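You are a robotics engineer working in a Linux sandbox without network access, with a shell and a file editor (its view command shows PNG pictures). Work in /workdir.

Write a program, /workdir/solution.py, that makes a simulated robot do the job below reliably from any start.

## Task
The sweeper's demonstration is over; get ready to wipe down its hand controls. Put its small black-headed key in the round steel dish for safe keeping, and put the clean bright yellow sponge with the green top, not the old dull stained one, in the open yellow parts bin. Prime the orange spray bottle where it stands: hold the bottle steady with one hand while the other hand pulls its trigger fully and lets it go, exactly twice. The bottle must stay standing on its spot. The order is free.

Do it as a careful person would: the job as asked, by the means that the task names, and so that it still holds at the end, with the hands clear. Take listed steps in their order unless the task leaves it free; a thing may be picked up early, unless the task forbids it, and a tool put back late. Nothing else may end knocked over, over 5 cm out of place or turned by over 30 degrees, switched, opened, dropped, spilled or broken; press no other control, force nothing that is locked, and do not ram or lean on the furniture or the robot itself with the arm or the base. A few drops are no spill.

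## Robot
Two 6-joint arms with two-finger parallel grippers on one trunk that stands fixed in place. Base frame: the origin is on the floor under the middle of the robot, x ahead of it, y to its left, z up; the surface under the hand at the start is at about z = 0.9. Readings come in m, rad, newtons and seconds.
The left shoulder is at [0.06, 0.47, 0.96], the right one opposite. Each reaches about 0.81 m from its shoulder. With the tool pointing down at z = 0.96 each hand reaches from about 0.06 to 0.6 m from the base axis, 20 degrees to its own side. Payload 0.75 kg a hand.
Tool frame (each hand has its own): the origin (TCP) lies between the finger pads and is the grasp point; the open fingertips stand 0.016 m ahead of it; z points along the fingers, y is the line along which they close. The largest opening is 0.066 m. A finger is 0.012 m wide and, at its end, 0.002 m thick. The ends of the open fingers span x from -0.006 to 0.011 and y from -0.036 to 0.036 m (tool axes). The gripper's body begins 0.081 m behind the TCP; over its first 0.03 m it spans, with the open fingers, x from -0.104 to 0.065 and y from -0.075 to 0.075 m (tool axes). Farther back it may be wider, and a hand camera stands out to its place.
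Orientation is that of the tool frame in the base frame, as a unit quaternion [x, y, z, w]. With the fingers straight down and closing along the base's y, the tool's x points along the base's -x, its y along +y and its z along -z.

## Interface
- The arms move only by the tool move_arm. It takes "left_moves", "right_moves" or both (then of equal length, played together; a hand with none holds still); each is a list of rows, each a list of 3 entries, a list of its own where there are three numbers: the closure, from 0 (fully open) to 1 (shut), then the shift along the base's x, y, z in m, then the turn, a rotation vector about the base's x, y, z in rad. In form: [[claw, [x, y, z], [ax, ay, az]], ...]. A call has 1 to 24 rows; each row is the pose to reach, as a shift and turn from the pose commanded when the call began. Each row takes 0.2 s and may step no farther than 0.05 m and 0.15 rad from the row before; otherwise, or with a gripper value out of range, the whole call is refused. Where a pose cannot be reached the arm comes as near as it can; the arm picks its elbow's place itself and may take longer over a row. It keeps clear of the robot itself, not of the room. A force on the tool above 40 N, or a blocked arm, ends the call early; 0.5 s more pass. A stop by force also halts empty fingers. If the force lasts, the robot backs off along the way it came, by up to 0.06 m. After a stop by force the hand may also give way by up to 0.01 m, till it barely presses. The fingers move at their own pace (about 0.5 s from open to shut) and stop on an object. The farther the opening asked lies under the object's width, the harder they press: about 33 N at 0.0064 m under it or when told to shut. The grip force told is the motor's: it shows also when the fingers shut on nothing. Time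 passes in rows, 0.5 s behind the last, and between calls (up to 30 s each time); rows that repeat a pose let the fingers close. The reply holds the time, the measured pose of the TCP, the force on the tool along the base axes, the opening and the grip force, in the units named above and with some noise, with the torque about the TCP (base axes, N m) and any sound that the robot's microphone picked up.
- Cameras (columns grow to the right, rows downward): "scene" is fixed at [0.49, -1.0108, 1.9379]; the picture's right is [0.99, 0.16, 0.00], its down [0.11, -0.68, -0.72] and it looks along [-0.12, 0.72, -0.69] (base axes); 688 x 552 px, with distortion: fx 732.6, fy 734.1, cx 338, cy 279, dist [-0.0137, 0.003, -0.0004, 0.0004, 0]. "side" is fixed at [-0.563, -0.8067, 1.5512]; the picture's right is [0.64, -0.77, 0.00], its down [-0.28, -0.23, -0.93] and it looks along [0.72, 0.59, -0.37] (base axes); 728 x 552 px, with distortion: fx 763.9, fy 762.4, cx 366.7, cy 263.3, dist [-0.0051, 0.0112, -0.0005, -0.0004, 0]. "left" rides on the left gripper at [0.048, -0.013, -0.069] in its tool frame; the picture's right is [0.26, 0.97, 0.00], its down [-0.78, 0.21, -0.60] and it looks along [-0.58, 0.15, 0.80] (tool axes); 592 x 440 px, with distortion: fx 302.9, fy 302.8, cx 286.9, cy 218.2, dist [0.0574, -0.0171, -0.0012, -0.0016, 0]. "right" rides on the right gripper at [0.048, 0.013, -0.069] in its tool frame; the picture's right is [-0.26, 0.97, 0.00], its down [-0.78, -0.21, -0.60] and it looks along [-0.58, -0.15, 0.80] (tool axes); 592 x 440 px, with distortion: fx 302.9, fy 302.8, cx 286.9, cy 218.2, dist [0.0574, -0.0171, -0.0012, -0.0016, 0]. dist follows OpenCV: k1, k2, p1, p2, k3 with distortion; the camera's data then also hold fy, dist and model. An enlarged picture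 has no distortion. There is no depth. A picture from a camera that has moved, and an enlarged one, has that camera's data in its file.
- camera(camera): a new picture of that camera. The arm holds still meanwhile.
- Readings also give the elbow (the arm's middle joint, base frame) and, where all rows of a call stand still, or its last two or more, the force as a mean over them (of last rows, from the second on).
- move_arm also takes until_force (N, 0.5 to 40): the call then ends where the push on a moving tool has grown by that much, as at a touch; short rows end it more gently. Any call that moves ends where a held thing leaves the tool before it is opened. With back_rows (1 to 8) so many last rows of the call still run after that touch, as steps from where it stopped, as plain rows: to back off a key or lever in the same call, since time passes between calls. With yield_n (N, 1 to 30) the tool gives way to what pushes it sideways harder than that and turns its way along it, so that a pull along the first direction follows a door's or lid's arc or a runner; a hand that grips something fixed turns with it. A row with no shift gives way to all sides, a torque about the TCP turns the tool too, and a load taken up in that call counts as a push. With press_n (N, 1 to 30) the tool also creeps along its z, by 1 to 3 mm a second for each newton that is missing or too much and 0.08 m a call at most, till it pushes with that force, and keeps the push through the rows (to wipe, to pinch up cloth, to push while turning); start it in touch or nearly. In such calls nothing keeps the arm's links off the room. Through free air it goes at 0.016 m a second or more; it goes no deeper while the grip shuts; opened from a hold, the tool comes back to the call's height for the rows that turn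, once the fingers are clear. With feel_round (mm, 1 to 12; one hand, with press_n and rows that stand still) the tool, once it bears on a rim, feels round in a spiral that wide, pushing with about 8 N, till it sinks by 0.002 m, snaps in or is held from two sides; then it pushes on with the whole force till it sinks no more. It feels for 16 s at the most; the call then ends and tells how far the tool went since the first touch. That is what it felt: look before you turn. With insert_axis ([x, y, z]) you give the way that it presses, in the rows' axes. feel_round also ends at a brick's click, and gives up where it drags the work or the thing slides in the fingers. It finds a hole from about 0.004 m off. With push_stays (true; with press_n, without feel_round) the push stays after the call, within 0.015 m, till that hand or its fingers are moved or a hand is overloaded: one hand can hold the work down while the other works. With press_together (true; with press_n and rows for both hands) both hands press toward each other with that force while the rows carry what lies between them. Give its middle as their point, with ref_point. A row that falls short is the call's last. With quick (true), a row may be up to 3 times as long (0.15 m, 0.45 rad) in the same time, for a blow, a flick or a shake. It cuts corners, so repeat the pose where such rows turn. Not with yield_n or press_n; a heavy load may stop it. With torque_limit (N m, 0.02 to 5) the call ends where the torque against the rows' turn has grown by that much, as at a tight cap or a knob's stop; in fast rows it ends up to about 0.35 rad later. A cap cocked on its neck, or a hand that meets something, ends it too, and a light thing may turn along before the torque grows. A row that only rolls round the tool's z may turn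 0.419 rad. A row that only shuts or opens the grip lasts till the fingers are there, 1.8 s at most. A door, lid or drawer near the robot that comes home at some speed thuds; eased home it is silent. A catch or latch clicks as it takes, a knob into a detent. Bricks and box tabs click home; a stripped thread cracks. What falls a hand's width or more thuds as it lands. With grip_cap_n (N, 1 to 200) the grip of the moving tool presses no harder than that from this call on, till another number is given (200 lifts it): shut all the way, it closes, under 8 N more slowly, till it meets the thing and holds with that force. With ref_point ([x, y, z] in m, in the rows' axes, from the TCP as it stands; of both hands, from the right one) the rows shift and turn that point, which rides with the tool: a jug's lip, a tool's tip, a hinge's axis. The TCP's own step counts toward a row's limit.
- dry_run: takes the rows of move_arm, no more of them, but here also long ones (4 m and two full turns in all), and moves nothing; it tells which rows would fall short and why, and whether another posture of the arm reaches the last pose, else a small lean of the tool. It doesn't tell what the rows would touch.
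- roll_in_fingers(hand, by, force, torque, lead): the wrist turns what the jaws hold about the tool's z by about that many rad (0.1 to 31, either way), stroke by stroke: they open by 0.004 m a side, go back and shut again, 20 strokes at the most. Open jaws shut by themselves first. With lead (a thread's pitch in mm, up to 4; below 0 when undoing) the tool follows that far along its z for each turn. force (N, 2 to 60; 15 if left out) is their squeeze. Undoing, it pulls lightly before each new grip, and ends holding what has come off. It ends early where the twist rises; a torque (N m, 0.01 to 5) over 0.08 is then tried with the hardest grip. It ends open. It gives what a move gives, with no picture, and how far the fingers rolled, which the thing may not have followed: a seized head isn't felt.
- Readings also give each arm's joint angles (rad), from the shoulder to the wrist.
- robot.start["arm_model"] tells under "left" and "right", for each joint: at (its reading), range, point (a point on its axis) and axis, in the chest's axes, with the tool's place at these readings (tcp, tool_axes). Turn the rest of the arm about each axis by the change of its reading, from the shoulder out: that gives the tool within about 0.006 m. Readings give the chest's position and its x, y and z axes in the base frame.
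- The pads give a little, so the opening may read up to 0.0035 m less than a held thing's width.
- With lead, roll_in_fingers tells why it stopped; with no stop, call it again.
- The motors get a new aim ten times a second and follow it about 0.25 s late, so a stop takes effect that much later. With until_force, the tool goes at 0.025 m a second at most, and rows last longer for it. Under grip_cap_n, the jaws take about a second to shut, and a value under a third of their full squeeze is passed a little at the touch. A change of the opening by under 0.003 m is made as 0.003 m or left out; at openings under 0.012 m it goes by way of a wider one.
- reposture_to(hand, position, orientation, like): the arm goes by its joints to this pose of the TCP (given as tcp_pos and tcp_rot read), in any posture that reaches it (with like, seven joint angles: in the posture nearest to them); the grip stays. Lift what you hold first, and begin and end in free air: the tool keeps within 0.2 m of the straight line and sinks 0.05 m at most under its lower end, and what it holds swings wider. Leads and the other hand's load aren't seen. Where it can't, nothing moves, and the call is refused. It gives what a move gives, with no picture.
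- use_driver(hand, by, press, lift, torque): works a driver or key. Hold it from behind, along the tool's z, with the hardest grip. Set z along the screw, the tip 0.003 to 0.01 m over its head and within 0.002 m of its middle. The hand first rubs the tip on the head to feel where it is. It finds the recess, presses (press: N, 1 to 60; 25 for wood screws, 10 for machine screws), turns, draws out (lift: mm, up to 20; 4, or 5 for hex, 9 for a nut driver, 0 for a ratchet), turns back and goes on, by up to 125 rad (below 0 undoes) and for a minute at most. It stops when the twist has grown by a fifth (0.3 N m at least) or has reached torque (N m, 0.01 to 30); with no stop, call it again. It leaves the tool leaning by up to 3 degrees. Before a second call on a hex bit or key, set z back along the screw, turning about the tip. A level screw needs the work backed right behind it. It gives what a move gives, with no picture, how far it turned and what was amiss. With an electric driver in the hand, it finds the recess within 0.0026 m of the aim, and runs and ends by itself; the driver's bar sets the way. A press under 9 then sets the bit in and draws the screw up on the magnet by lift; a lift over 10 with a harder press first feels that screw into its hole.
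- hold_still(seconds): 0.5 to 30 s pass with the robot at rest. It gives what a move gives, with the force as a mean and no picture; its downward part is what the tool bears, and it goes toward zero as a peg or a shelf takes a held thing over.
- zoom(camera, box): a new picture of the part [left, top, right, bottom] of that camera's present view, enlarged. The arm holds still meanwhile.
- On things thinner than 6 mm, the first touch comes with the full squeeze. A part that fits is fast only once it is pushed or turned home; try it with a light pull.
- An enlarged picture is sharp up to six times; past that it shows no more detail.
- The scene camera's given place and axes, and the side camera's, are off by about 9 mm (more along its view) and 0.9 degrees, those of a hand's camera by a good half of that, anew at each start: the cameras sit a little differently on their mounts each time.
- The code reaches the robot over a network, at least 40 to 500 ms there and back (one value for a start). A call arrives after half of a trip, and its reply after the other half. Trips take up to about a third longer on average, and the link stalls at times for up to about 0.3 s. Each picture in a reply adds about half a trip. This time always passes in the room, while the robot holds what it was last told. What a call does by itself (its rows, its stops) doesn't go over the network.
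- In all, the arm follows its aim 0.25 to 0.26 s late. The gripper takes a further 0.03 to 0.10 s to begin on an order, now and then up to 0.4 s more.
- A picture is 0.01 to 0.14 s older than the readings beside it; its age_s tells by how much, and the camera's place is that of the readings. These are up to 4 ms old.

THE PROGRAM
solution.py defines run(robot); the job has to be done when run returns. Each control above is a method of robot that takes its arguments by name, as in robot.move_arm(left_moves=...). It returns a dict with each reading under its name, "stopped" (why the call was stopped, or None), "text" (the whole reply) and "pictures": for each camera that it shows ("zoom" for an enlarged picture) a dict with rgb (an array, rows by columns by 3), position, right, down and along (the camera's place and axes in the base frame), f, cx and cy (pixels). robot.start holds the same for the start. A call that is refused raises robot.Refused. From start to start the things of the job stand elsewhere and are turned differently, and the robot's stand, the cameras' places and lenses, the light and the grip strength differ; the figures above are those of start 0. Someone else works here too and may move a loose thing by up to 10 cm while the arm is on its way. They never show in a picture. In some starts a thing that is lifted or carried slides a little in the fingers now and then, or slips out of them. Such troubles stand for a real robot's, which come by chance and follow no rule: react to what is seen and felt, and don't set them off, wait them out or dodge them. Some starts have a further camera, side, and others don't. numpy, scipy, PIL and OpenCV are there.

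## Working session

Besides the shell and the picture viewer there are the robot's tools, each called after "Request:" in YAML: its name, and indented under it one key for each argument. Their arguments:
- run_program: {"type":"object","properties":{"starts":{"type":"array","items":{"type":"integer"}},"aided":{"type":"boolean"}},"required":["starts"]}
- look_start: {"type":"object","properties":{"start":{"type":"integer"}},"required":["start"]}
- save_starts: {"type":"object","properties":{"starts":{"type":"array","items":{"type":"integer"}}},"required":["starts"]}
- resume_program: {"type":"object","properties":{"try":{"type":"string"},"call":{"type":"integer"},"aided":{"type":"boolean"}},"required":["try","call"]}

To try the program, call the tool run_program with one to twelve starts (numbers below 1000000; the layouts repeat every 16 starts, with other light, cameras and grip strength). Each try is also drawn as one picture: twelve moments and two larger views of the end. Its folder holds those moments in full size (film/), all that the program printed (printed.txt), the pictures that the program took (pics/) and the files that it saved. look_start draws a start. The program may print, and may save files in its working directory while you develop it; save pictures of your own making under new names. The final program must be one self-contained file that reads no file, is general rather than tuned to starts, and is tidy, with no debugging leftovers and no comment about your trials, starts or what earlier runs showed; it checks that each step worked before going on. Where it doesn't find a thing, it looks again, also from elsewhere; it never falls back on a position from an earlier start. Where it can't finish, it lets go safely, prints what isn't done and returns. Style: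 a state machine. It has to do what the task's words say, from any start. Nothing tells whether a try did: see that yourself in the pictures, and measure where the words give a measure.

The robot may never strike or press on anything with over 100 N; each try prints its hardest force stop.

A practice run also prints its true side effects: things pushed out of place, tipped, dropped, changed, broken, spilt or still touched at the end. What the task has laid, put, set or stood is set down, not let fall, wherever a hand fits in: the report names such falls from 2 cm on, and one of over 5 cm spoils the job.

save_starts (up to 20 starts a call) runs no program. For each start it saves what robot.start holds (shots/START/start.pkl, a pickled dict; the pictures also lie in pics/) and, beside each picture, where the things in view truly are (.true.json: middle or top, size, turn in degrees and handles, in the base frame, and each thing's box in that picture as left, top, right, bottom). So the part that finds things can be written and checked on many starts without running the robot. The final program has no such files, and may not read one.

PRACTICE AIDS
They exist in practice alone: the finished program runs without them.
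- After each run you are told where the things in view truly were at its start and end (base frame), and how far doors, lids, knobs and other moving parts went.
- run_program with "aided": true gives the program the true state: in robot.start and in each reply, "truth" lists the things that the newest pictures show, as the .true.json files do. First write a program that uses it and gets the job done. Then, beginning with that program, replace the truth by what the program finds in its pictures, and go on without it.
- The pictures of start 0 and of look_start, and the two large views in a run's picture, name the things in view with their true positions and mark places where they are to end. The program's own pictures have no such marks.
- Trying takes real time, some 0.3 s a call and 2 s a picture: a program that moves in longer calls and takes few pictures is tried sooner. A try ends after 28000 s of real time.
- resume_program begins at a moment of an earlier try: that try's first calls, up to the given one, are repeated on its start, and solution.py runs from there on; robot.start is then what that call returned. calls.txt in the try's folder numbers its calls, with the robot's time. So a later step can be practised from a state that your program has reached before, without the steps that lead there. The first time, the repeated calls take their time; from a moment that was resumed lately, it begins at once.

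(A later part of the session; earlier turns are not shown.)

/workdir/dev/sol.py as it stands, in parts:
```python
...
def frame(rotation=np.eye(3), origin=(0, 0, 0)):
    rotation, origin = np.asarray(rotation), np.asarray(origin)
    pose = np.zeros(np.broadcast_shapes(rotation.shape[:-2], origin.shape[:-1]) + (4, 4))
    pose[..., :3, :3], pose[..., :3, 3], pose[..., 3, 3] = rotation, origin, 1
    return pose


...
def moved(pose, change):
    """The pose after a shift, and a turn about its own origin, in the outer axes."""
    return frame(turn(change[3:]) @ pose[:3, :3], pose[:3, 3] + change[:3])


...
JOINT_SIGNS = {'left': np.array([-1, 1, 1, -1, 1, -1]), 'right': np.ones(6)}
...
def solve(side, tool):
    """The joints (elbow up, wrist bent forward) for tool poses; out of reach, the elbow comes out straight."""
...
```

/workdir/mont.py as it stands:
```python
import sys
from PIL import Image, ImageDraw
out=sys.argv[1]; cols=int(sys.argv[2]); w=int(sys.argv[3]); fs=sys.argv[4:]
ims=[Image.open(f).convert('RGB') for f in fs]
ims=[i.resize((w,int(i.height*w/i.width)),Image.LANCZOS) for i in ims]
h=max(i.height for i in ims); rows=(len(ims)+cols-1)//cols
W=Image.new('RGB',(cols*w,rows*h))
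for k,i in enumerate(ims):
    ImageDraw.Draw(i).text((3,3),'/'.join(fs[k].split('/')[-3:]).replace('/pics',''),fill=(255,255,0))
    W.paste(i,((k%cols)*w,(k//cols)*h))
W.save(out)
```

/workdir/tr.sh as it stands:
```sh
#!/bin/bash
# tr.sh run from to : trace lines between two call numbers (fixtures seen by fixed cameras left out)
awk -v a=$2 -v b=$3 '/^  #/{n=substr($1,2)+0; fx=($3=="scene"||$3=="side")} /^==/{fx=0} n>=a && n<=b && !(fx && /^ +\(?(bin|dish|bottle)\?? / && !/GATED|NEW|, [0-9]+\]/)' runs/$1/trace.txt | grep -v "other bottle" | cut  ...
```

```bash
cd /workdir && grep -n "^==\|^!!" runs/025_start11/trace.txt | tail -22; ./tr.sh 025_start11 135 223 170 | grep -v "^     (\|dish\|  bin" | head -190
```

```text
178:== PICK SpongeErrand at call 58, 56 s
206:== CARRY SpongeErrand at call 72, 71 s
235:== SET_DOWN SpongeErrand at call 81, 81 s
248:== FIND SpongeErrand at call 91, 95 s
261:== CHOOSE SpongeErrand at call 95, 98 s
268:== PLAN_PRIMING Priming at call 97, 102 s
319:== HOLD_BOTTLE Priming at call 111, 121 s
366:!! setback
367:== RECOVER Priming at call 129, 148 s
368:== LET_GO Priming at call 129, 148 s
380:== CHOOSE Priming at call 133, 151 s
381:== PLAN_PRIMING Priming at call 133, 151 s
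450:== HOLD_BOTTLE Priming at call 153, 190 s
502:== REACH_TRIGGER Priming at call 176, 222 s
521:== PULL Priming at call 186, 231 s
526:== RELEASE Priming at call 190, 236 s
530:== REACH_TRIGGER Priming at call 193, 240 s
547:== PULL Priming at call 201, 246 s
552:== RELEASE Priming at call 205, 251 s
556:== LET_GO Priming at call 208, 255 s
564:== CHOOSE Priming at call 213, 261 s
595:== REPORT Priming at call 223, 281 s
  #135 camera scene
  #136 l 15 rows tcp [0.298 0.471 1.242] w 65.8 g 0 F 8 q [ 0.02 -0.48  1.44 -0.02  1.78  0.05]  
  #137 camera scene
  #138 r 16 rows tcp [ 0.587 -0.23   1.238] w 65.8 g 0 F 14 q [ 0.72  0.3   1.27 -1.61  0.98 -0.54]  
  #139 camera scene
  #140 r 15 rows tcp [ 0.473 -0.47   1.232] w 65.8 g 0 F 16 q [ 0.35 -0.1   1.37 -0.8   1.41 -0.28]  
  #141 camera scene
  #142 r 14 rows tcp [ 0.299 -0.477  1.234] w 65.8 g 0 F 13 q [ 0.   -0.46  1.44 -0.04  1.81 -0.05]  
  #143 camera scene
     plan left cost 0.71 own 0.65 clear [50.] q [-0.92 -0.19  1.19  0.5   1.63  0.9 ] 0.0s
  #144 l 16 rows tcp [0.337 0.265 1.275] w 65.8 g 0 F 14 q [-0.91 -0.19  1.18  0.48  1.67  0.94]  
  #145 camera scene
  #146 camera left
     bottle 0.85 1.00 379 [2.9 -17.6 -7.0|0.2 0.7 7.6] at 0.522 0.136 134 chi [20]
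  #147 l 16 rows tcp [0.303 0.465 1.238] w 65.8 g 0 F 14 q [-0.02 -0.46  1.43  0.    1.79  0.03]  
  #148 camera scene
     plan right cost 1.03 own 0.89 clear [50.] q [0.62 0.26 0.96 0.76 1.19 1.25] 0.0s
  #149 r 16 rows tcp [ 0.413 -0.06   1.221] w 65.8 g 0 F 21 q [0.62 0.27 0.97 0.74 1.25 1.19]  
  #150 camera scene
  #151 camera right
     bottle 0.94 1.00 516 [13.7 -14.0 -1.3|-0.2 -0.1 6.0] at 0.533 0.140 133 chi [8]
  #152 r 16 rows tcp [ 0.298 -0.471  1.235] w 65.8 g 0 F 14 q [ 0.02 -0.46  1.44 -0.02  1.82 -0.05]  
  #153 camera scene
     plan right cost 2.82 own 0.38 clear [50. 49. 45.] q [ 1.04  1.02  0.53 -1.81  0.39 -1.36] 0.0s
     plan left cost 0.20 own 0.01 clear [46. 46. 46.] q [-0.98  0.75  1.02  1.56  1.64  1.37] 0.3s
     plan left cost 0.14 own 0.01 clear [50. 50. 50.] q [-0.98  0.51  1.38  1.61  1.44  1.25] 0.0s
     plan right cost 2.28 own 0.01 clear [46. 50. 50.] q [ 1.01  1.    0.57 -1.56  0.35  1.56] 0.0s
== HOLD_BOTTLE Priming at call 153, 190 s
  #154 r 2 rows tcp [ 0.296 -0.472  1.235] w 65.8 g 0 F 12 q [ 0.02 -0.46  1.44 -0.03  1.82 -0.05]  
  #155 r 15 rows tcp [ 0.484 -0.452  1.224] w 65.8 g 0 F 15 q [ 0.39 -0.05  1.34 -0.81  1.41  0.75]  
  #156 camera scene
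  #157 r 14 rows tcp [ 0.585 -0.219  1.221] w 65.8 g 0 F 10 q [ 0.74  0.33  1.25 -1.58  1.03  1.52]  
  #158 camera scene
  #159 r 14 rows tcp [0.458 0.114 1.084] w 65.8 g 0 F 18 q [ 1.09  0.7   1.19 -2.33  0.64  2.28]  
  #160 camera scene
  #161 camera right
     bottle 0.91 0.10 665 [-2.6 1.8 13.6|0.9 -0.4 5.9] at 0.518 0.155 134 chi [7]
  #162 l 2 rows tcp [0.301 0.466 1.237] w 65.8 g 0 F 5 q [-0.02 -0.46  1.44 -0.    1.79  0.03]  
  #163 l 16 rows tcp [0.395 0.276 1.126] w 65.8 g 0 F 5 q [-0.09 -0.04  1.68 -0.97  1.52  1.23]  
  #164 camera scene
  #165 l 15 rows tcp [0.501 0.219 1.032] w 65.8 g 0 F 5 q [-0.16  0.36  1.93 -1.9   1.26  2.36]  
  #166 camera scene
  #167 camera left
     bottle 0.73 0.42 625 [5.3 3.8 2.8|0.2 -0.2 6.5] at 0.526 0.157 135 chi [11]
  #168 l 4 rows tcp [0.515 0.186 1.038] w 65.8 g 0 F 7 q [-0.25  0.36  1.88 -2.    1.12  2.37]  
  #169 l 1 rows tcp [0.515 0.185 1.042] w 65.8 g 0 F 3 q [-0.25  0.36  1.88 -2.01  1.12  2.39]  
     settle miss (tool) [ 0.8 -2.6 -0.5]
  #170 camera left
     bottle 0.69 0.15 805 [1.8 -3.1 1.4|-0.1 -0.2 1.8] at 0.523 0.150 130 chi [1]
  #171 l 4 rows tcp [0.526 0.154 1.034] w 65.8 g 0 F 14 q [-0.32  0.42  1.8  -2.04  1.06  2.37]  
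  #172 l 2 rows tcp [0.525 0.153 1.032] w 65.8 g 0 F 17 q [-0.32  0.41  1.81 -2.03  1.03  2.37]  
  #173 l 2 rows tcp [0.522 0.155 1.041] w 65.8 g 0 F 13 q [-0.32  0.39  1.81 -2.03  1.05  2.37]  
  #174 l 1 rows tcp [0.523 0.155 1.044] w 65.8 g 0 F 10 q [-0.32  0.39  1.81 -2.04  1.05  2.38]  
  #175 l 1 rows tcp [0.525 0.156 1.044] w 65.8 g 0 F 12 q [-0.32  0.39  1.81 -2.05  1.04  2.38]  
     settle miss (tool) [ 1.  -1.1  0.6]
  #176 l 2 rows tcp [0.525 0.156 1.044] w 52.6 g 16 F 10 q [-0.32  0.39  1.81 -2.05  1.04  2.38]  
== REACH_TRIGGER Priming at call 176, 222 s
  #177 camera right
     bottle 0.86 0.10 555 [0.9 -2.8 0.4|-0.3 -0.1 -0.3] at 0.522 0.150 128 chi [1]
  #178 r 4 rows tcp [0.49  0.136 1.096] w 65.8 g 0 F 23 q [ 1.06  0.84  0.91 -2.22  0.52  2.14]  
  #179 r 2 rows tcp [0.491 0.136 1.098] w 65.8 g 0 F 6 q [ 1.06  0.84  0.89 -2.2   0.52  2.12]  
  #180 r 2 rows tcp [0.489 0.135 1.106] w 65.8 g 0 F 29 q [ 1.06  0.83  0.9  -2.2   0.52  2.12]  
  #181 r 1 rows tcp [0.488 0.135 1.11 ] w 65.8 g 0 F 29 q [ 1.06  0.82  0.9  -2.23  0.53  2.15]  
     settle miss (tool) [ 0.5 -0.1 -0.5]
  #182 camera right
     bottle 0.91 0.06 730 [0.9 -1.3 0.0|-0.4 -0.2 -0.3] at 0.522 0.150 128 chi [0]
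     settle miss (tool) [ 0.4 -0.8 -0.3]
  #183 camera right
     bottle 0.90 0.06 720 [0.2 -0.4 -0.0|-0.3 -0.1 -0.1] at 0.522 0.151 128 chi [0]
  #184 r 6 rows tcp [0.512 0.147 1.114] w 65.8 g 0 F 23 q [ 1.04  0.96  0.61 -1.94  0.44  1.82]  
  #185 r 1 rows tcp [0.512 0.149 1.11 ] w 65.8 g 0 F 22 q [ 1.04  0.96  0.6  -1.89  0.42  1.78]  
     settle miss (tool) [0.7 0.9 0.1]
  #186 camera right
     bottle 0.63 0.06 500 [0.1 0.6 1.7|0.0 0.0 -0.3] at 0.522 0.152 128 chi [0]
     settle miss (tool) [-0.7  1.1  0.7]
== PULL Priming at call 186, 231 s
  #187 r 1 rows tcp [0.514 0.148 1.109] w 66.0 g 1 F 3 q [ 1.04  0.96  0.6  -1.9   0.42  1.78]  
  #188 r 2 rows tcp [0.519 0.144 1.108] w 48.2 g 19 F 22 q [ 1.03  0.97  0.6  -1.88  0.43  1.76] heard: click 
  #189 r 2 rows tcp [0.519 0.144 1.108] w 47.7 g 32 F 6 q [ 1.03  0.97  0.6  -1.89  0.43  1.76]  
  #190 r 2 rows tcp [0.519 0.144 1.108] w 47.5 g 31 F 12 q [ 1.03  0.97  0.6  -1.89  0.43  1.76]  
== RELEASE Priming at call 190, 236 s
  #191 r 2 rows tcp [0.518 0.145 1.107] w 65.8 g 1 F 16 q [ 1.03  0.97  0.6  -1.88  0.43  1.77]  
  #192 r 1 rows tcp [0.514 0.149 1.107] w 65.6 g 0 F 11 q [ 1.04  0.97  0.6  -1.88  0.42  1.77]  
  #193 r 5 rows tcp [0.489 0.136 1.107] w 65.6 g 0 F 30 q [ 1.06  0.83  0.89 -2.2   0.51  2.11]  
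== REACH_TRIGGER Priming at call 193, 240 s
  #194 camera right
     bottle 0.92 0.06 755 [0.8 -0.9 -0.3|0.2 0.2 -2.3] at 0.522 0.150 126 chi [1]
  #195 r 1 rows tcp [0.489 0.134 1.11 ] w 65.6 g 0 F 16 q [ 1.06  0.82  0.89 -2.2   0.53  2.12]  
     settle miss (tool) [-1.4 -0.6  0.2]
  #196 camera right
     bottle 0.92 0.06 740 [-0.4 0.3 -0.2|0.1 0.2 -1.8] at 0.521 0.152 126 chi [0]
  #197 r 1 rows tcp [0.489 0.133 1.111] w 65.6 g 0 F 7 q [ 1.06  0.82  0.89 -2.2   0.54  2.11]  
     settle miss (tool) [ 0.4 -0.7  0.5]
  #198 camera right
     bottle 0.91 0.06 705 [-0.4 0.4 -0.3|0.1 0.1 -1.5] at 0.521 0.152 126 chi [0]
  #199 r 6 rows tcp [0.513 0.146 1.118] w 65.6 g 0 F 22 q [ 1.04  0.97  0.58 -1.9   0.46  1.79]  
  #200 r 2 rows tcp [0.514 0.149 1.11 ] w 65.6 g 0 F 22 q [ 1.05  0.99  0.55 -1.83  0.45  1.72]  
     settle miss (tool) [ 1.1 -0.2 -0.5]
  #201 camera right
     bottle 0.77 0.06 635 [-0.1 0.2 1.3|0.0 0.1 -1.5] at 0.521 0.152 126 chi [0]
     settle miss (tool) [-0.1 -0.5 -0.1]
== PULL Priming at call 201, 246 s
  #202 r 1 rows tcp [0.517 0.146 1.11 ] w 65.8 g 1 F 6 q [ 1.04  0.99  0.55 -1.83  0.45  1.72]  
  #203 r 2 rows tcp [0.521 0.143 1.108] w 48.0 g 20 F 8 q [ 1.04  1.    0.55 -1.82  0.46  1.69] heard: click 
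  #204 r 2 rows tcp [0.521 0.143 1.108] w 47.7 g 32 F 3 q [ 1.04  1.    0.55 -1.82  0.46  1.69]  
  #205 r 2 rows tcp [0.521 0.143 1.108] w 47.7 g 32 F 2 q [ 1.04  1.    0.55 -1.82  0.46  1.69]  
== RELEASE Priming at call 205, 251 s
  #206 r 2 rows tcp [0.518 0.146 1.108] w 66.0 g 0 F 3 q [ 1.04  1.    0.55 -1.82  0.45  1.71]  
  #207 r 1 rows tcp [0.514 0.149 1.108] w 65.8 g 0 F 21 q [ 1.05  1.    0.55 -1.82  0.45  1.7 ]  
  #208 r 5 rows tcp [0.49  0.136 1.112] w 65.8 g 0 F 29 q [ 1.07  0.83  0.86 -2.12  0.52  2.04]  
== LET_GO Priming at call 208, 255 s
  #209 r 2 rows tcp [0.49  0.135 1.112] w 65.8 g 0 F 28 q [ 1.07  0.83  0.86 -2.12  0.52  2.04]  
  #210 r 6 rows tcp [0.451 0.106 1.112] w 65.8 g 0 F 24 q [ 1.1   0.64  1.22 -2.33  0.65  2.29]  
  #211 l 2 rows tcp [0.524 0.157 1.047] w 66.0 g 0 F 7 q [-0.32  0.38  1.82 -2.05  1.03  2.38]  
  #212 l 9 rows tcp [0.501 0.223 1.042] w 66.0 g 0 F 16 q [-0.15  0.31  1.95 -1.91  1.22  2.37]  
  #213 camera left
     bottle 0.83 0.37 665 [2.0 -3.7 3.1|-0.4 -0.1 -5.4] at 0.523 0.148 121 chi [10]
== CHOOSE Priming at call 213, 261 s
  #214 l 16 rows tcp [0.393 0.286 1.139] w 66.0 g 0 F 8 q [-0.07 -0.09  1.68 -0.94  1.5   1.17]  
  #215 camera scene
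  #216 l 15 rows tcp [0.304 0.471 1.241] w 66.0 g 0 F 8 q [ 0.03 -0.47  1.44 -0.03  1.76  0.06]  
  #217 camera scene
  #218 r 14 rows tcp [ 0.574 -0.233  1.242] w 65.8 g 0 F 20 q [ 0.74  0.27  1.28 -1.57  1.03  1.5 ]  
  #219 camera scene
  #220 r 14 rows tcp [ 0.471 -0.46   1.235] w 65.8 g 0 F 14 q [ 0.38 -0.1   1.37 -0.81  1.41  0.72]  
  #221 camera scene
  #222 r 14 rows tcp [ 0.295 -0.476  1.242] w 65.8 g 0 F 11 q [ 0.01 -0.47  1.43 -0.05  1.81 -0.06]  
  #223 camera scene
== REPORT Priming at call 223, 281 s
```

View /workdir/runs/025_start11/film.png

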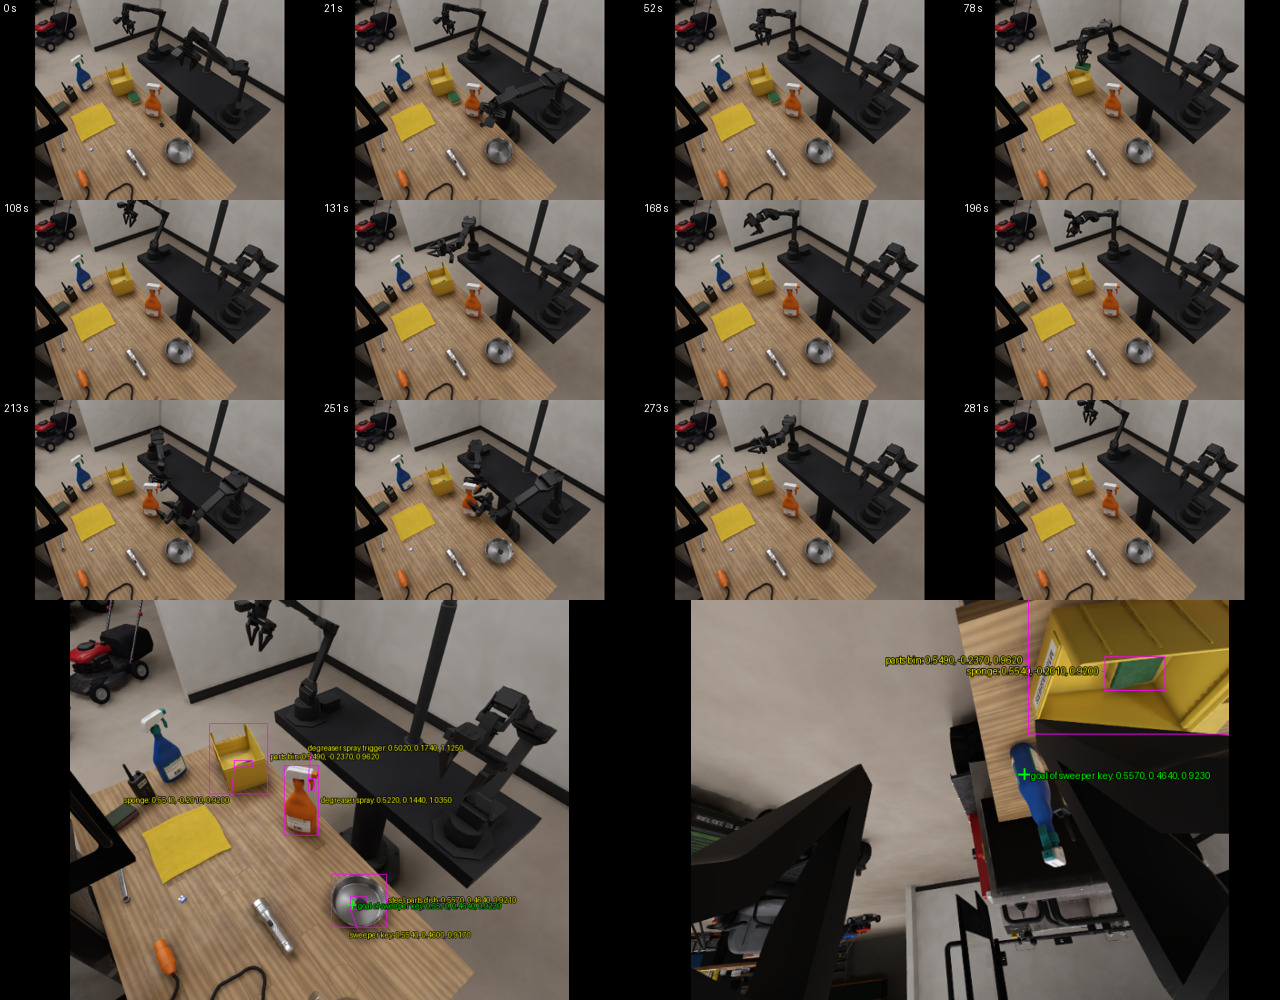

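```bash
cd /workdir && ./tr.sh 025_start11 108 134 170 | grep -v "^     (\?dish\|  (\?bin" ; python mont.py pics/a.png 3 520 runs/025_start11/fit_12[0-9]_left.jpg runs/025_start11/fit_13[0-3]_left.jpg runs/025_start11/fit_1[67]*_left.jpg; ls runs/025_start11/fit_1[2-7]*_left.jpg
```

```text
  #108 r 12 rows tcp [ 0.42  -0.301  1.244] w 65.8 g 0 F 18 q [ 0.65 -0.1   1.19 -0.43  1.52 -0.68]  
  #109 camera scene
  #110 r 12 rows tcp [ 0.296 -0.476  1.234] w 65.8 g 0 F 12 q [ 0.01 -0.47  1.45 -0.04  1.81 -0.05]  
  #111 camera scene
     plan right cost 4.63 own 0.91 clear [50. 48. 44.] q [ 1.03  1.06  0.43 -1.66  0.31 -1.51] 0.0s
     plan left cost 0.13 own 0.01 clear [46. 46. 46.] q [-0.98  0.67  1.16  1.56  1.6   1.32] 0.2s
     plan left cost 0.14 own 0.01 clear [50. 50. 50.] q [-0.98  0.44  1.48  1.63  1.4   1.22] 0.0s
     plan right cost 2.69 own 0.00 clear [38. 50. 50.] q [ 0.86  0.99  0.55  1.48  0.28 -1.47] 0.0s
== HOLD_BOTTLE Priming at call 111, 121 s
  #112 r 2 rows tcp [ 0.295 -0.476  1.234] w 65.8 g 0 F 12 q [ 0.01 -0.47  1.45 -0.04  1.81 -0.05]  
  #113 r 15 rows tcp [ 0.481 -0.463  1.232] w 65.8 g 0 F 15 q [ 0.37 -0.08  1.36 -0.84  1.4  -0.29]  
  #114 camera scene
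  #115 r 15 rows tcp [ 0.585 -0.211  1.233] w 65.8 g 0 F 18 q [ 0.74  0.31  1.28 -1.67  0.97 -0.53]  
  #116 camera scene
  #117 r 14 rows tcp [0.45  0.121 1.097] w 65.8 g 0 F 19 q [ 1.08  0.67  1.2  -2.45  0.56 -0.75]  
  #118 camera scene
  #119 camera right
     bottle 0.94 0.87 1100 [-4.1 -0.2 -0.7|-0.1 0.2 1.7] at 0.514 0.154 127 chi [0]
  #120 l 2 rows tcp [0.302 0.467 1.235] w 65.8 g 0 F 4 q [-0.   -0.47  1.45 -0.01  1.78  0.02]  
  #121 l 15 rows tcp [0.395 0.291 1.127] w 65.8 g 0 F 6 q [-0.07 -0.05  1.66 -0.9   1.54  1.16]  
  #122 camera scene
  #123 l 15 rows tcp [0.496 0.228 1.033] w 65.8 g 0 F 5 q [-0.12  0.36  1.9  -1.82  1.31  2.32]  
  #124 camera scene
  #125 camera left
     bottle 0.73 0.42 660 [4.2 4.7 1.3|-0.2 -0.4 1.0] at 0.522 0.159 127 chi [0]
  #126 l 4 rows tcp [0.514 0.191 1.027] w 66.0 g 0 F 12 q [-0.21  0.41  1.83 -1.9   1.21  2.32]  
  #127 l 2 rows tcp [0.512 0.191 1.028] w 65.8 g 0 F 17 q [-0.22  0.4   1.85 -1.92  1.21  2.34]  
  #128 l 2 rows tcp [0.509 0.191 1.048] w 65.8 g 0 F 8 q [-0.22  0.37  1.84 -1.9   1.21  2.33]  
     settle miss (tool) [ 2.2  0.3 -2. ]
  #129 camera left
     bottle 0.78 0.15 745 [9.3 -10.7 -1.4|0.2 0.2 8.3] at 0.527 0.144 134 chi [37] GATED
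!! setback
== RECOVER Priming at call 129, 148 s
== LET_GO Priming at call 129, 148 s
  #130 l 2 rows tcp [0.509 0.192 1.049] w 65.8 g 0 F 7 q [-0.21  0.37  1.83 -1.9   1.21  2.33]  
  #131 l 6 rows tcp [0.495 0.235 1.049] w 65.8 g 0 F 16 q [-0.11  0.3   1.93 -1.84  1.29  2.34]  
  #132 camera left
     bottle 0.82 0.35 585 [9.3 -11.1 -0.7|0.2 0.3 8.5] at 0.527 0.143 134 chi [35] GATED
  #133 camera scene
== CHOOSE Priming at call 133, 151 s
== PLAN_PRIMING Priming at call 133, 151 s
  #134 l 15 rows tcp [0.388 0.295 1.136] w 65.8 g 0 F 9 q [-0.04 -0.09  1.69 -0.93  1.54  1.2 ]  
runs/025_start11/fit_125_left.jpg
runs/025_start11/fit_129_left.jpg
runs/025_start11/fit_132_left.jpg
runs/025_start11/fit_146_left.jpg
runs/025_start11/fit_167_left.jpg
runs/025_start11/fit_170_left.jpg
```

View /workdir/pics/a.png

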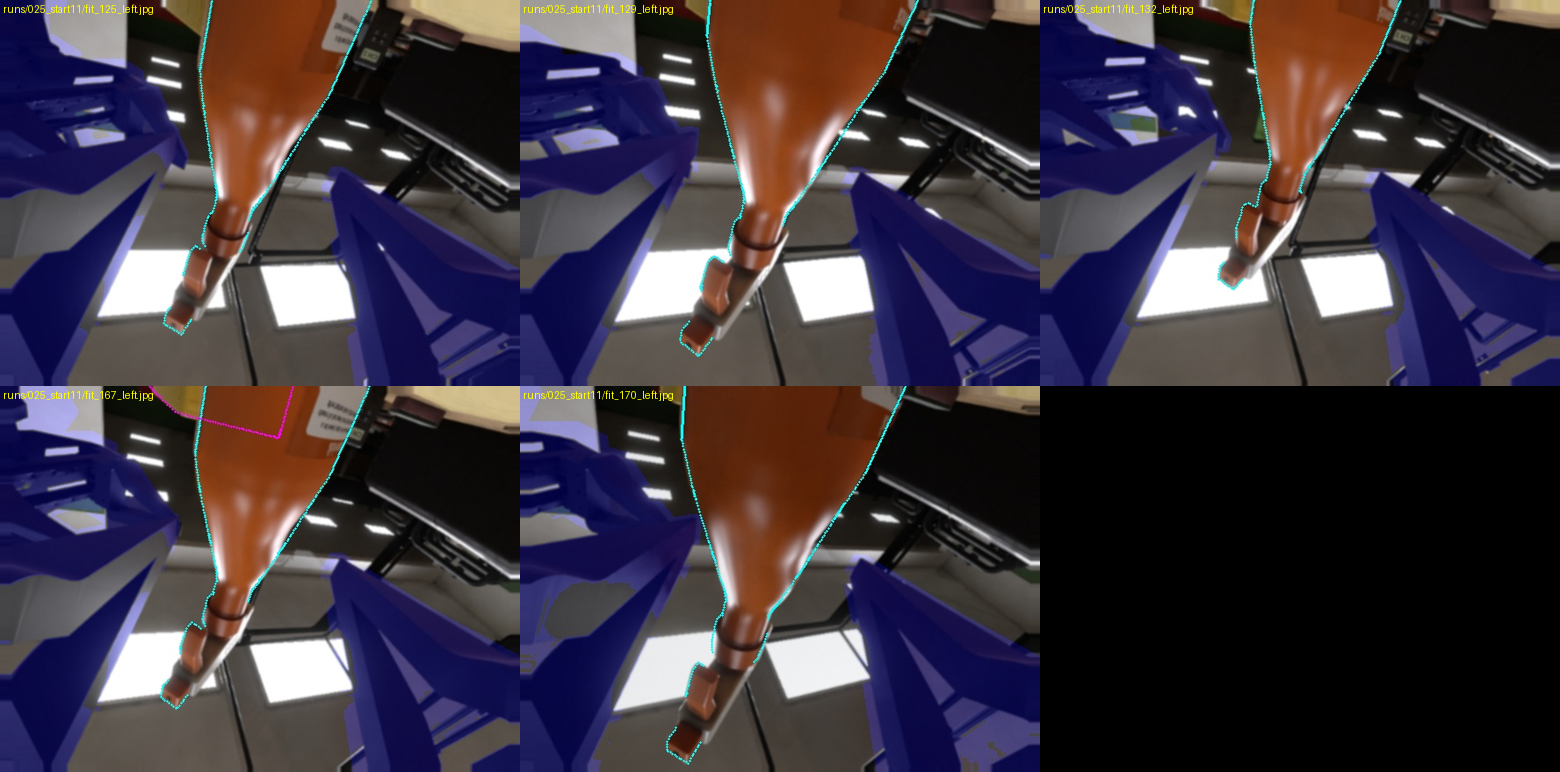

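```bash
cd /workdir && for s in 10 13 14; do echo "--- $s"; awk '/== HOLD_BOTTLE/{p=1} /== PULL/{p=0; exit} p' runs/025_start$s/trace.txt | awk '/^  #/{fx=($3=="scene"||$3=="side")} !fx' | grep -v "other bottle\|dish\|  (\?bin" | cut -c1-140 | tail -48 | head -42; done
```

```text
--- 10
== HOLD_BOTTLE Priming at call 126, 129 s
  #127 l 2 rows tcp [0.309 0.474 1.242] w 66.0 g 0 F 9 q [-0.02 -0.47  1.44  0.05  1.74 -0.  ]  
  #128 l 13 rows tcp [0.415 0.322 1.149] w 66.0 g 0 F 12 q [-0.05  0.03  1.4  -0.71  1.7   0.94]  
  #130 l 13 rows tcp [0.511 0.234 1.092] w 66.0 g 0 F 20 q [-0.08  0.51  1.36 -1.49  1.63  1.87]  
  #132 camera left
     bottle 0.97 0.07 570 [3.0 4.0 0.6|0.1 0.2 -0.9] at 0.485 0.169 3 chi [0]
  #133 r 2 rows tcp [ 0.311 -0.457  1.24 ] w 66.0 g 0 F 5 q [-0.   -0.47  1.45  0.08  1.73  0.04]  
  #134 r 15 rows tcp [ 0.487 -0.409  1.214] w 66.0 g 0 F 14 q [ 0.43 -0.08  1.36 -0.67  1.32  0.83]  
  #136 r 15 rows tcp [ 0.546 -0.139  1.204] w 66.0 g 0 F 14 q [ 0.87  0.3   1.29 -1.47  0.92  1.66]  
  #138 r 14 rows tcp [0.43  0.12  1.031] w 66.0 g 0 F 12 q [ 1.17  0.71  1.23 -1.98  0.64  2.18]  
  #140 camera right
     bottle 0.83 0.12 465 [0.5 -6.3 3.5|0.1 -0.1 -1.6] at 0.482 0.159 3 chi [0]
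  #141 r 4 rows tcp [0.461 0.138 1.023] w 66.0 g 0 F 22 q [ 1.13  0.83  1.01 -1.87  0.57  2.03]  
  #142 r 2 rows tcp [0.464 0.137 1.021] w 66.0 g 0 F 22 q [ 1.13  0.83  1.01 -1.86  0.56  2.03]  
  #143 r 2 rows tcp [0.462 0.133 1.04 ] w 66.0 g 0 F 25 q [ 1.12  0.8   1.03 -1.88  0.56  2.04]  
     settle miss (tool) [-1.7  0.6 -0. ]
  #144 camera right
     bottle 0.75 0.05 415 [2.5 1.0 0.5|0.1 -0.1 -1.6] at 0.484 0.166 2 chi [0]
  #145 r 4 rows tcp [0.489 0.15  1.044] w 66.0 g 0 F 8 q [ 1.09  0.93  0.77 -1.7   0.51  1.84]  
  #146 r 1 rows tcp [0.489 0.152 1.041] w 66.0 g 0 F 24 q [ 1.09  0.94  0.76 -1.68  0.5   1.82]  
  #147 r 1 rows tcp [0.487 0.153 1.042] w 66.0 g 0 F 20 q [ 1.1   0.94  0.76 -1.68  0.51  1.82]  
  #148 r 1 rows tcp [0.486 0.153 1.044] w 66.0 g 0 F 18 q [ 1.1   0.94  0.76 -1.71  0.52  1.84]  
  #149 r 1 rows tcp [0.486 0.153 1.044] w 66.0 g 0 F 6 q [ 1.1   0.94  0.76 -1.71  0.52  1.84]  
     settle miss (tool) [2.2 0.  0.2]
  #150 r 2 rows tcp [0.487 0.152 1.044] w 52.6 g 21 F 9 q [ 1.1   0.94  0.76 -1.71  0.52  1.84]  
== REACH_TRIGGER Priming at call 150, 161 s
  #151 camera left
     bottle 0.97 0.07 610 [0.7 1.7 -1.1|0.0 0.0 -1.1] at 0.482 0.167 3 chi [0]
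  #152 l 4 rows tcp [0.504 0.194 1.091] w 66.0 g 0 F 23 q [-0.16  0.51  1.39 -1.54  1.56  1.89]  
  #153 l 1 rows tcp [0.501 0.194 1.099] w 66.0 g 0 F 16 q [-0.16  0.49  1.39 -1.54  1.56  1.88]  
     settle miss (tool) [-1.6 -0.1 -0.1]
  #154 camera left
     bottle 0.95 0.06 720 [0.4 0.8 -0.8|-0.0 -0.1 -0.2] at 0.482 0.167 3 chi [0]
     settle miss (tool) [-1.1  0.  -0.6]
  #155 camera left
     bottle 0.94 0.06 715 [0.3 0.3 -0.4|0.0 -0.1 -0.1] at 0.482 0.166 3 chi [0]
  #156 l 6 rows tcp [0.498 0.168 1.098] w 66.0 g 0 F 19 q [-0.22  0.5   1.38 -1.56  1.51  1.88]  
  #157 l 1 rows tcp [0.497 0.166 1.1  ] w 66.0 g 0 F 16 q [-0.22  0.5   1.37 -1.57  1.52  1.89]  
     settle miss (tool) [-0.2 -0.2 -1.2]
  #158 camera left
     bottle 0.97 0.06 770 [0.3 -0.2 -0.5|-0.0 -0.1 0.5] at 0.482 0.166 4 chi [0]
     settle miss (tool) [ 0.1 -0.  -1.1]
--- 13
  #151 r 10 rows tcp [ 0.402 -0.328  1.256] w 66.0 g 0 F 17 q [ 0.44 -0.2   1.23 -0.07  1.51  1.15]  
  #153 r 10 rows tcp [ 0.397 -0.097  1.271] w 66.0 g 0 F 24 q [ 0.9   0.13  0.91 -0.18  1.27  2.32]  
  #155 camera right
     bottle 0.94 1.00 491 [-1.4 -6.3 -7.4|-0.5 0.8 -1.6] at 0.586 -0.035 100 chi [0]
  #156 r 10 rows tcp [ 0.403 -0.319  1.261] w 66.0 g 0 F 16 q [ 0.46 -0.18  1.19 -0.09  1.52  1.19]  
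  #158 r 10 rows tcp [ 0.295 -0.47   1.232] w 66.0 g 0 F 14 q [ 0.   -0.5   1.48 -0.    1.77  0.04]  
  #160 r 2 rows tcp [ 0.294 -0.47   1.231] w 66.0 g 0 F 12 q [ 0.   -0.5   1.49 -0.    1.77  0.04]  
  #161 r 16 rows tcp [ 0.5   -0.37   1.184] w 66.0 g 0 F 18 q [ 0.54  0.04  1.35 -0.8   1.38  0.93]  
  #163 r 15 rows tcp [ 0.513 -0.033  1.111] w 66.0 g 0 F 21 q [ 1.03  0.53  1.23 -1.57  0.98  1.76]  
  #165 camera right
     bottle 0.93 0.16 615 [-0.0 4.2 2.1|-0.1 -0.0 0.3] at 0.588 -0.024 101 chi [0]
  #166 l 2 rows tcp [0.31  0.46  1.235] w 65.8 g 0 F 2 q [ 0.01 -0.48  1.47 -0.06  1.72 -0.02]  
  #167 l 15 rows tcp [0.474 0.221 1.17 ] w 65.8 g 0 F 17 q [-0.21  0.15  1.31 -0.94  1.36  0.99]  
  #169 l 15 rows tcp [0.591 0.056 1.039] w 65.8 g 0 F 22 q [-0.43  0.76  1.16 -1.89  0.97  2.01]  
  #171 camera left
     bottle 0.73 0.39 605 [3.5 -1.0 -1.0|-0.1 -0.5 -0.3] at 0.591 -0.030 101 chi [0]
  #172 l 4 rows tcp [0.601 0.012 1.025] w 65.8 g 0 F 26 q [-0.49  0.89  0.96 -1.85  0.89  1.92]  
  #173 l 3 rows tcp [0.6   0.012 1.021] w 65.8 g 0 F 29 q [-0.49  0.89  0.97 -1.86  0.88  1.92]  
  #174 l 3 rows tcp [0.595 0.016 1.047] w 65.8 g 0 F 21 q [-0.49  0.84  1.   -1.86  0.88  1.94]  
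     settle miss (tool) [-1.5  1.   0.1]
  #175 camera left
     bottle 0.74 0.16 910 [-0.1 -0.5 -0.8|0.2 -0.4 -0.2] at 0.588 -0.029 101 chi [0]
  #176 l 4 rows tcp [ 0.598 -0.013  1.051] w 65.8 g 0 F 29 q [-0.53  0.92  0.83 -1.8   0.83  1.84]  
  #177 l 1 rows tcp [ 0.602 -0.014  1.048] w 65.8 g 0 F 24 q [-0.53  0.93  0.81 -1.78  0.81  1.82]  
     settle miss (tool) [-0.6 -0.8 -0.6]
  #178 l 2 rows tcp [ 0.601 -0.016  1.048] w 47.8 g 19 F 27 q [-0.54  0.93  0.81 -1.78  0.81  1.82]  
== REACH_TRIGGER Priming at call 178, 212 s
  #179 camera right
     bottle 0.97 0.17 640 [2.7 -1.4 0.5|0.2 -0.0 1.3] at 0.591 -0.030 102 chi [0]
  #180 r 4 rows tcp [ 0.562 -0.027  1.105] w 66.0 g 0 F 25 q [ 0.96  0.65  1.04 -1.54  0.9   1.67]  
  #181 r 1 rows tcp [ 0.561 -0.028  1.112] w 66.0 g 0 F 24 q [ 0.96  0.65  1.03 -1.56  0.92  1.7 ]  
     settle miss (tool) [ 0.2  0.8 -2. ]
  #182 camera right
     bottle 0.95 0.06 760 [0.4 -0.7 -1.0|0.1 -0.0 0.3] at 0.589 -0.030 102 chi [0]
     settle miss (tool) [ 0.9  0.2 -1.9]
  #183 camera right
     bottle 0.94 0.06 750 [0.2 -0.2 -0.3|0.0 -0.0 0.2] at 0.589 -0.029 102 chi [0]
  #184 r 6 rows tcp [ 0.586 -0.026  1.102] w 66.0 g 0 F 27 q [ 0.92  0.72  0.92 -1.5   0.86  1.61]  
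  #185 r 1 rows tcp [ 0.588 -0.024  1.106] w 66.0 g 0 F 28 q [ 0.92  0.73  0.91 -1.52  0.86  1.64]  
  #186 r 1 rows tcp [ 0.588 -0.024  1.106] w 66.0 g 0 F 27 q [ 0.92  0.74  0.91 -1.54  0.87  1.66]  
  #187 r 1 rows tcp [ 0.588 -0.024  1.106] w 66.0 g 0 F 4 q [ 0.92  0.74  0.91 -1.56  0.87  1.67]  
  #188 r 1 rows tcp [ 0.587 -0.025  1.106] w 66.0 g 0 F 10 q [ 0.93  0.74  0.91 -1.56  0.88  1.67]  
--- 14
== HOLD_BOTTLE Priming at call 116, 132 s
  #117 l 2 rows tcp [0.305 0.471 1.235] w 65.7 g 0 F 6 q [ 0.02 -0.48  1.47 -0.02  1.75 -0.  ]  
  #118 l 13 rows tcp [0.458 0.268 1.162] w 65.7 g 0 F 20 q [-0.12  0.19  1.23 -0.88  1.63 -0.7 ]  
  #120 l 12 rows tcp [0.563 0.143 1.082] w 65.7 g 0 F 25 q [-0.24  0.79  1.   -1.69  1.5  -1.36]  
  #122 camera left
     bottle 0.90 0.87 1035 [3.5 6.8 -1.4|0.0 0.0 0.6] at 0.568 0.074 149 chi [0]
  #123 r 2 rows tcp [ 0.302 -0.478  1.234] w 66.0 g 0 F 5 q [ 0.03 -0.47  1.46 -0.08  1.78  0.  ]  
  #124 r 17 rows tcp [ 0.437 -0.179  1.184] w 66.0 g 0 F 7 q [ 0.33  0.06  1.41  0.95  1.24 -1.09]  
  #126 r 17 rows tcp [0.517 0.014 1.061] w 66.0 g 0 F 17 q [ 0.64  0.58  1.36  1.98  0.7  -2.17]  
  #128 camera right
     bottle 0.97 0.10 495 [-2.2 -3.2 0.4|-0.2 -0.4 -1.1] at 0.561 0.064 147 chi [0]
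  #129 r 4 rows tcp [0.53  0.054 1.061] w 66.0 g 0 F 24 q [ 0.69  0.7   1.15  1.92  0.61 -2.09]  
  #130 r 1 rows tcp [0.531 0.053 1.065] w 66.0 g 0 F 19 q [ 0.68  0.7   1.14  1.95  0.63 -2.11]  
     settle miss (tool) [-0.3  1.6 -1.9]
  #131 camera right
     bottle 0.92 0.05 590 [-1.1 -0.8 -0.8|0.0 0.0 -0.6] at 0.562 0.066 147 chi [0]
  #132 r 4 rows tcp [0.542 0.08  1.058] w 66.0 g 0 F 27 q [ 0.71  0.81  0.96  1.83  0.55 -1.96]  
  #133 r 2 rows tcp [0.541 0.082 1.055] w 66.0 g 0 F 5 q [ 0.72  0.81  0.95  1.79  0.54 -1.92]  
  #134 r 2 rows tcp [0.541 0.08  1.064] w 66.0 g 0 F 26 q [ 0.72  0.8   0.95  1.79  0.54 -1.93]  
     settle miss (tool) [-0.6 -0.9 -2.1]
  #135 r 2 rows tcp [0.541 0.08  1.065] w 43.4 g 20 F 22 q [ 0.71  0.8   0.96  1.79  0.54 -1.93]  
== REACH_TRIGGER Priming at call 135, 160 s
  #136 camera left
     bottle 0.87 0.51 595 [-0.2 0.3 0.0|-0.0 0.0 -0.2] at 0.563 0.068 148 chi [0]
  #137 l 4 rows tcp [0.555 0.103 1.084] w 65.7 g 0 F 9 q [-0.32  0.8   0.98 -1.71  1.42 -1.37]  
  #138 l 2 rows tcp [0.551 0.102 1.097] w 65.7 g 0 F 17 q [-0.32  0.77  0.98 -1.71  1.42 -1.37]  
     settle miss (tool) [-0.9 -0.3 -0.9]
  #139 camera left
     bottle 0.83 0.38 490 [-0.0 0.6 -0.1|-0.0 0.0 0.5] at 0.563 0.068 148 chi [0]
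     settle miss (tool) [-1.  -0.2 -1.3]
  #140 camera left
     bottle 0.81 0.38 480 [0.0 0.3 0.1|-0.0 0.0 0.3] at 0.563 0.068 148 chi [0]
  #141 l 6 rows tcp [0.548 0.074 1.098] w 65.7 g 0 F 20 q [-0.37  0.8   0.94 -1.71  1.36 -1.39]  
  #142 l 1 rows tcp [0.548 0.075 1.1  ] w 65.7 g 0 F 24 q [-0.37  0.8   0.94 -1.72  1.36 -1.38]  
     settle miss (tool) [ 0.8  1.  -1.1]
  #143 camera left
     bottle 0.86 0.30 475 [-0.3 0.0 0.2|-0.0 0.0 -0.2] at 0.563 0.068 148 chi [0]
     settle miss (tool) [ 0.7  1.1 -1.1]
```

```bash
cd /workdir && cat > dev/lag.py <<'EOF'
import sys, pickle, numpy as np
sys.path.insert(0,'dev')
from sol import *
np.set_printoptions(linewidth=200, suppress=True, precision=3)
def load(run):
    log=pickle.load(open(f'runs/{run}/log.pkl','rb')); out=[]
    cmd={}; last={}
    for i,(n,k,r) in enumerate(log):
        if n!='move_arm': continue
        side='left' if 'left_moves' in k else 'right'
        q=np.delete(r[side+'_joint angles'],2)*JOINT_SIGNS[side]
        pose=frame(Rotation.from_quat(r[side+'_tcp_rot']).as_matrix(), r[side+'_tcp_pos'])
        rows=k[side+'_moves']
        if side not in cmd:
            cmd[side]=frame(np.diag([-1,1,-1.]),[0.3,0.47 if side=='left' else -0.47,1.16]); last[side]=q
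        path=np.array([solve(side,moved(cmd[side],np.array(row[1]+row[2]))) for row in rows])
        o0=solve(side,cmd[side])
        cmd[side]=moved(cmd[side],np.array(rows[-1][1]+rows[-1][2]))
        if r['stopped'] and 'measured one' in r['stopped']: cmd[side]=pose
        o=solve(side,cmd[side])
        out.append(dict(i=i+1,side=side,q=q,q0=last[side],o=o,o0=o0,path=path,stop=r['stopped'],text=r['text'],F=r[side+'_force']))
        last[side]=q
    return out
if __name__=='__main__':
    a,b=int(sys.argv[2]),int(sys.argv[3])
    for d in load(sys.argv[1]):
        if a<=d['i']<=b: print(d['i'],d['side'][0],len(d['path']),'q',d['q'][1:3].round(2),'dorder',(d['o']-d['o0'])[:3],'dq',(d['q']-d['q0'])[:3],'lag',(d['o']-d['q']))
EOF
python dev/lag.py 025_start13 150 200
```

```text
151 r 10 q [-0.2   1.23] dorder [ 0.471  0.297 -0.235] dq [ 0.449  0.294 -0.244] lag [-0.013 -0.04   0.079  0.029 -0.079 -0.014]
153 r 10 q [0.13 0.91] dorder [ 0.493  0.291 -0.253] dq [ 0.469  0.324 -0.319] lag [ 0.011 -0.073  0.145 -0.022 -0.121  0.028]
156 r 10 q [-0.18  1.19] dorder [-0.473 -0.308  0.244] dq [-0.441 -0.305  0.284] lag [-0.022 -0.077  0.105  0.032 -0.074 -0.024]
158 r 10 q [-0.5   1.48] dorder [-0.479 -0.278  0.245] dq [-0.46  -0.32   0.293] lag [-0.041 -0.035  0.057  0.039 -0.022 -0.037]
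160 r 2 q [-0.5   1.49] dorder [0. 0. 0.] dq [ 0.    -0.001  0.004] lag [-0.041 -0.034  0.053  0.039 -0.024 -0.037]
161 r 16 q [0.04 1.35] dorder [ 0.565  0.538 -0.132] dq [ 0.538  0.537 -0.14 ] lag [-0.014 -0.033  0.061  0.011 -0.063  0.012]
163 r 15 q [0.53 1.23] dorder [ 0.504  0.505 -0.13 ] dq [ 0.494  0.494 -0.12 ] lag [-0.004 -0.022  0.051 -0.04  -0.037  0.06 ]
166 l 2 q [-0.48  1.47] dorder [0. 0. 0.] dq [ 0.006 -0.009  0.007] lag [ 0.006 -0.02   0.023 -0.007 -0.01   0.001]
167 l 15 q [0.15 1.31] dorder [-0.231  0.646 -0.174] dq [-0.218  0.627 -0.159] lag [-0.007 -0.001  0.008 -0.017 -0.008  0.019]
169 l 15 q [0.76 1.16] dorder [-0.212  0.619 -0.172] dq [-0.219  0.612 -0.15 ] lag [-0.001  0.006 -0.014  0.002  0.007 -0.   ]
172 l 4 q [0.89 0.96] dorder [-0.063  0.124 -0.201] dq [-0.062  0.13  -0.206] lag [-0.002 -0.001 -0.009  0.006  0.003 -0.002]
173 l 3 q [0.89 0.97] dorder [-0.    -0.057  0.039] dq [-0.002 -0.002  0.012] lag [-0.    -0.055  0.018 -0.001  0.009  0.012]
174 l 3 q [0.84 1.  ] dorder [ 0.005 -0.05   0.018] dq [ 0.    -0.056  0.032] lag [ 0.005 -0.05   0.004  0.005  0.014  0.   ]
176 l 4 q [0.92 0.83] dorder [-0.045  0.138 -0.197] dq [-0.04   0.084 -0.176] lag [ 0.     0.005 -0.016  0.001  0.011 -0.006]
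177 l 1 q [0.93 0.81] dorder [-0.003 -0.     0.   ] dq [-0.002  0.012 -0.018] lag [-0.    -0.008  0.002 -0.001  0.007  0.   ]
178 l 2 q [0.93 0.81] dorder [0. 0. 0.] dq [-0.002  0.    -0.002] lag [ 0.002 -0.008  0.004 -0.003  0.011  0.002]
180 r 4 q [0.65 1.04] dorder [-0.081  0.109 -0.179] dq [-0.077  0.119 -0.191] lag [-0.007 -0.032  0.063 -0.03  -0.034  0.049]
181 r 1 q [0.65 1.03] dorder [ 0.009 -0.001  0.001] dq [ 0.005  0.001 -0.007] lag [-0.003 -0.033  0.071 -0.049 -0.025  0.067]
184 r 6 q [0.72 0.92] dorder [-0.047  0.079 -0.129] dq [-0.041  0.069 -0.108] lag [-0.009 -0.023  0.05  -0.032 -0.037  0.051]
185 r 1 q [0.73 0.91] dorder [ 0. -0.  0.] dq [ 0.     0.008 -0.012] lag [-0.009 -0.031  0.063 -0.056 -0.033  0.068]
186 r 1 q [0.74 0.91] dorder [ 0.007 -0.     0.   ] dq [ 0.001  0.007 -0.003] lag [-0.003 -0.038  0.066 -0.052 -0.028  0.057]
187 r 1 q [0.74 0.91] dorder [ 0.002 -0.     0.   ] dq [0.    0.002 0.   ] lag [-0.001 -0.04   0.066 -0.06  -0.018  0.052]
188 r 1 q [0.74 0.91] dorder [ 0.003 -0.     0.   ] dq [0.004 0.002 0.   ] lag [-0.002 -0.043  0.066 -0.07  -0.019  0.049]
190 r 2 q [0.73 0.91] dorder [-0.012 -0.054  0.014] dq [-0.005 -0.011  0.005] lag [-0.009 -0.085  0.076 -0.037 -0.04   0.048]
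191 r 1 q [0.73 0.91] dorder [0.007 0.    0.   ] dq [ 0.001 -0.003  0.   ] lag [-0.003 -0.082  0.076 -0.07  -0.026  0.054]
192 r 1 q [0.73 0.91] dorder [-0.008 -0.     0.001] dq [0.002 0.002 0.   ] lag [-0.013 -0.084  0.077 -0.061 -0.017  0.041]
193 r 2 q [0.73 0.92] dorder [0. 0. 0.] dq [-0.007 -0.002  0.002] lag [-0.006 -0.082  0.075 -0.061 -0.028  0.055]
194 r 2 q [0.73 0.92] dorder [0. 0. 0.] dq [0. 0. 0.] lag [-0.006 -0.082  0.075 -0.061 -0.028  0.057]
195 r 2 q [0.73 0.92] dorder [0. 0. 0.] dq [0. 0. 0.] lag [-0.006 -0.082  0.075 -0.061 -0.028  0.059]
196 r 2 q [0.73 0.91] dorder [0. 0. 0.] dq [ 0.004  0.    -0.004] lag [-0.01  -0.082  0.079 -0.05  -0.026  0.067]
197 r 1 q [0.73 0.91] dorder [ 0.008  0.    -0.001] dq [ 0.    -0.002  0.002] lag [-0.002 -0.08   0.076 -0.039 -0.037  0.057]
198 r 5 q [0.62 1.06] dorder [ 0.036 -0.098  0.144] dq [ 0.034 -0.106  0.143] lag [-0.    -0.072  0.077 -0.038 -0.023  0.061]
200 r 1 q [0.62 1.08] dorder [0.001 0.046 0.008] dq [ 0.    -0.002  0.028] lag [ 0.001 -0.024  0.057 -0.032 -0.022  0.045]
```

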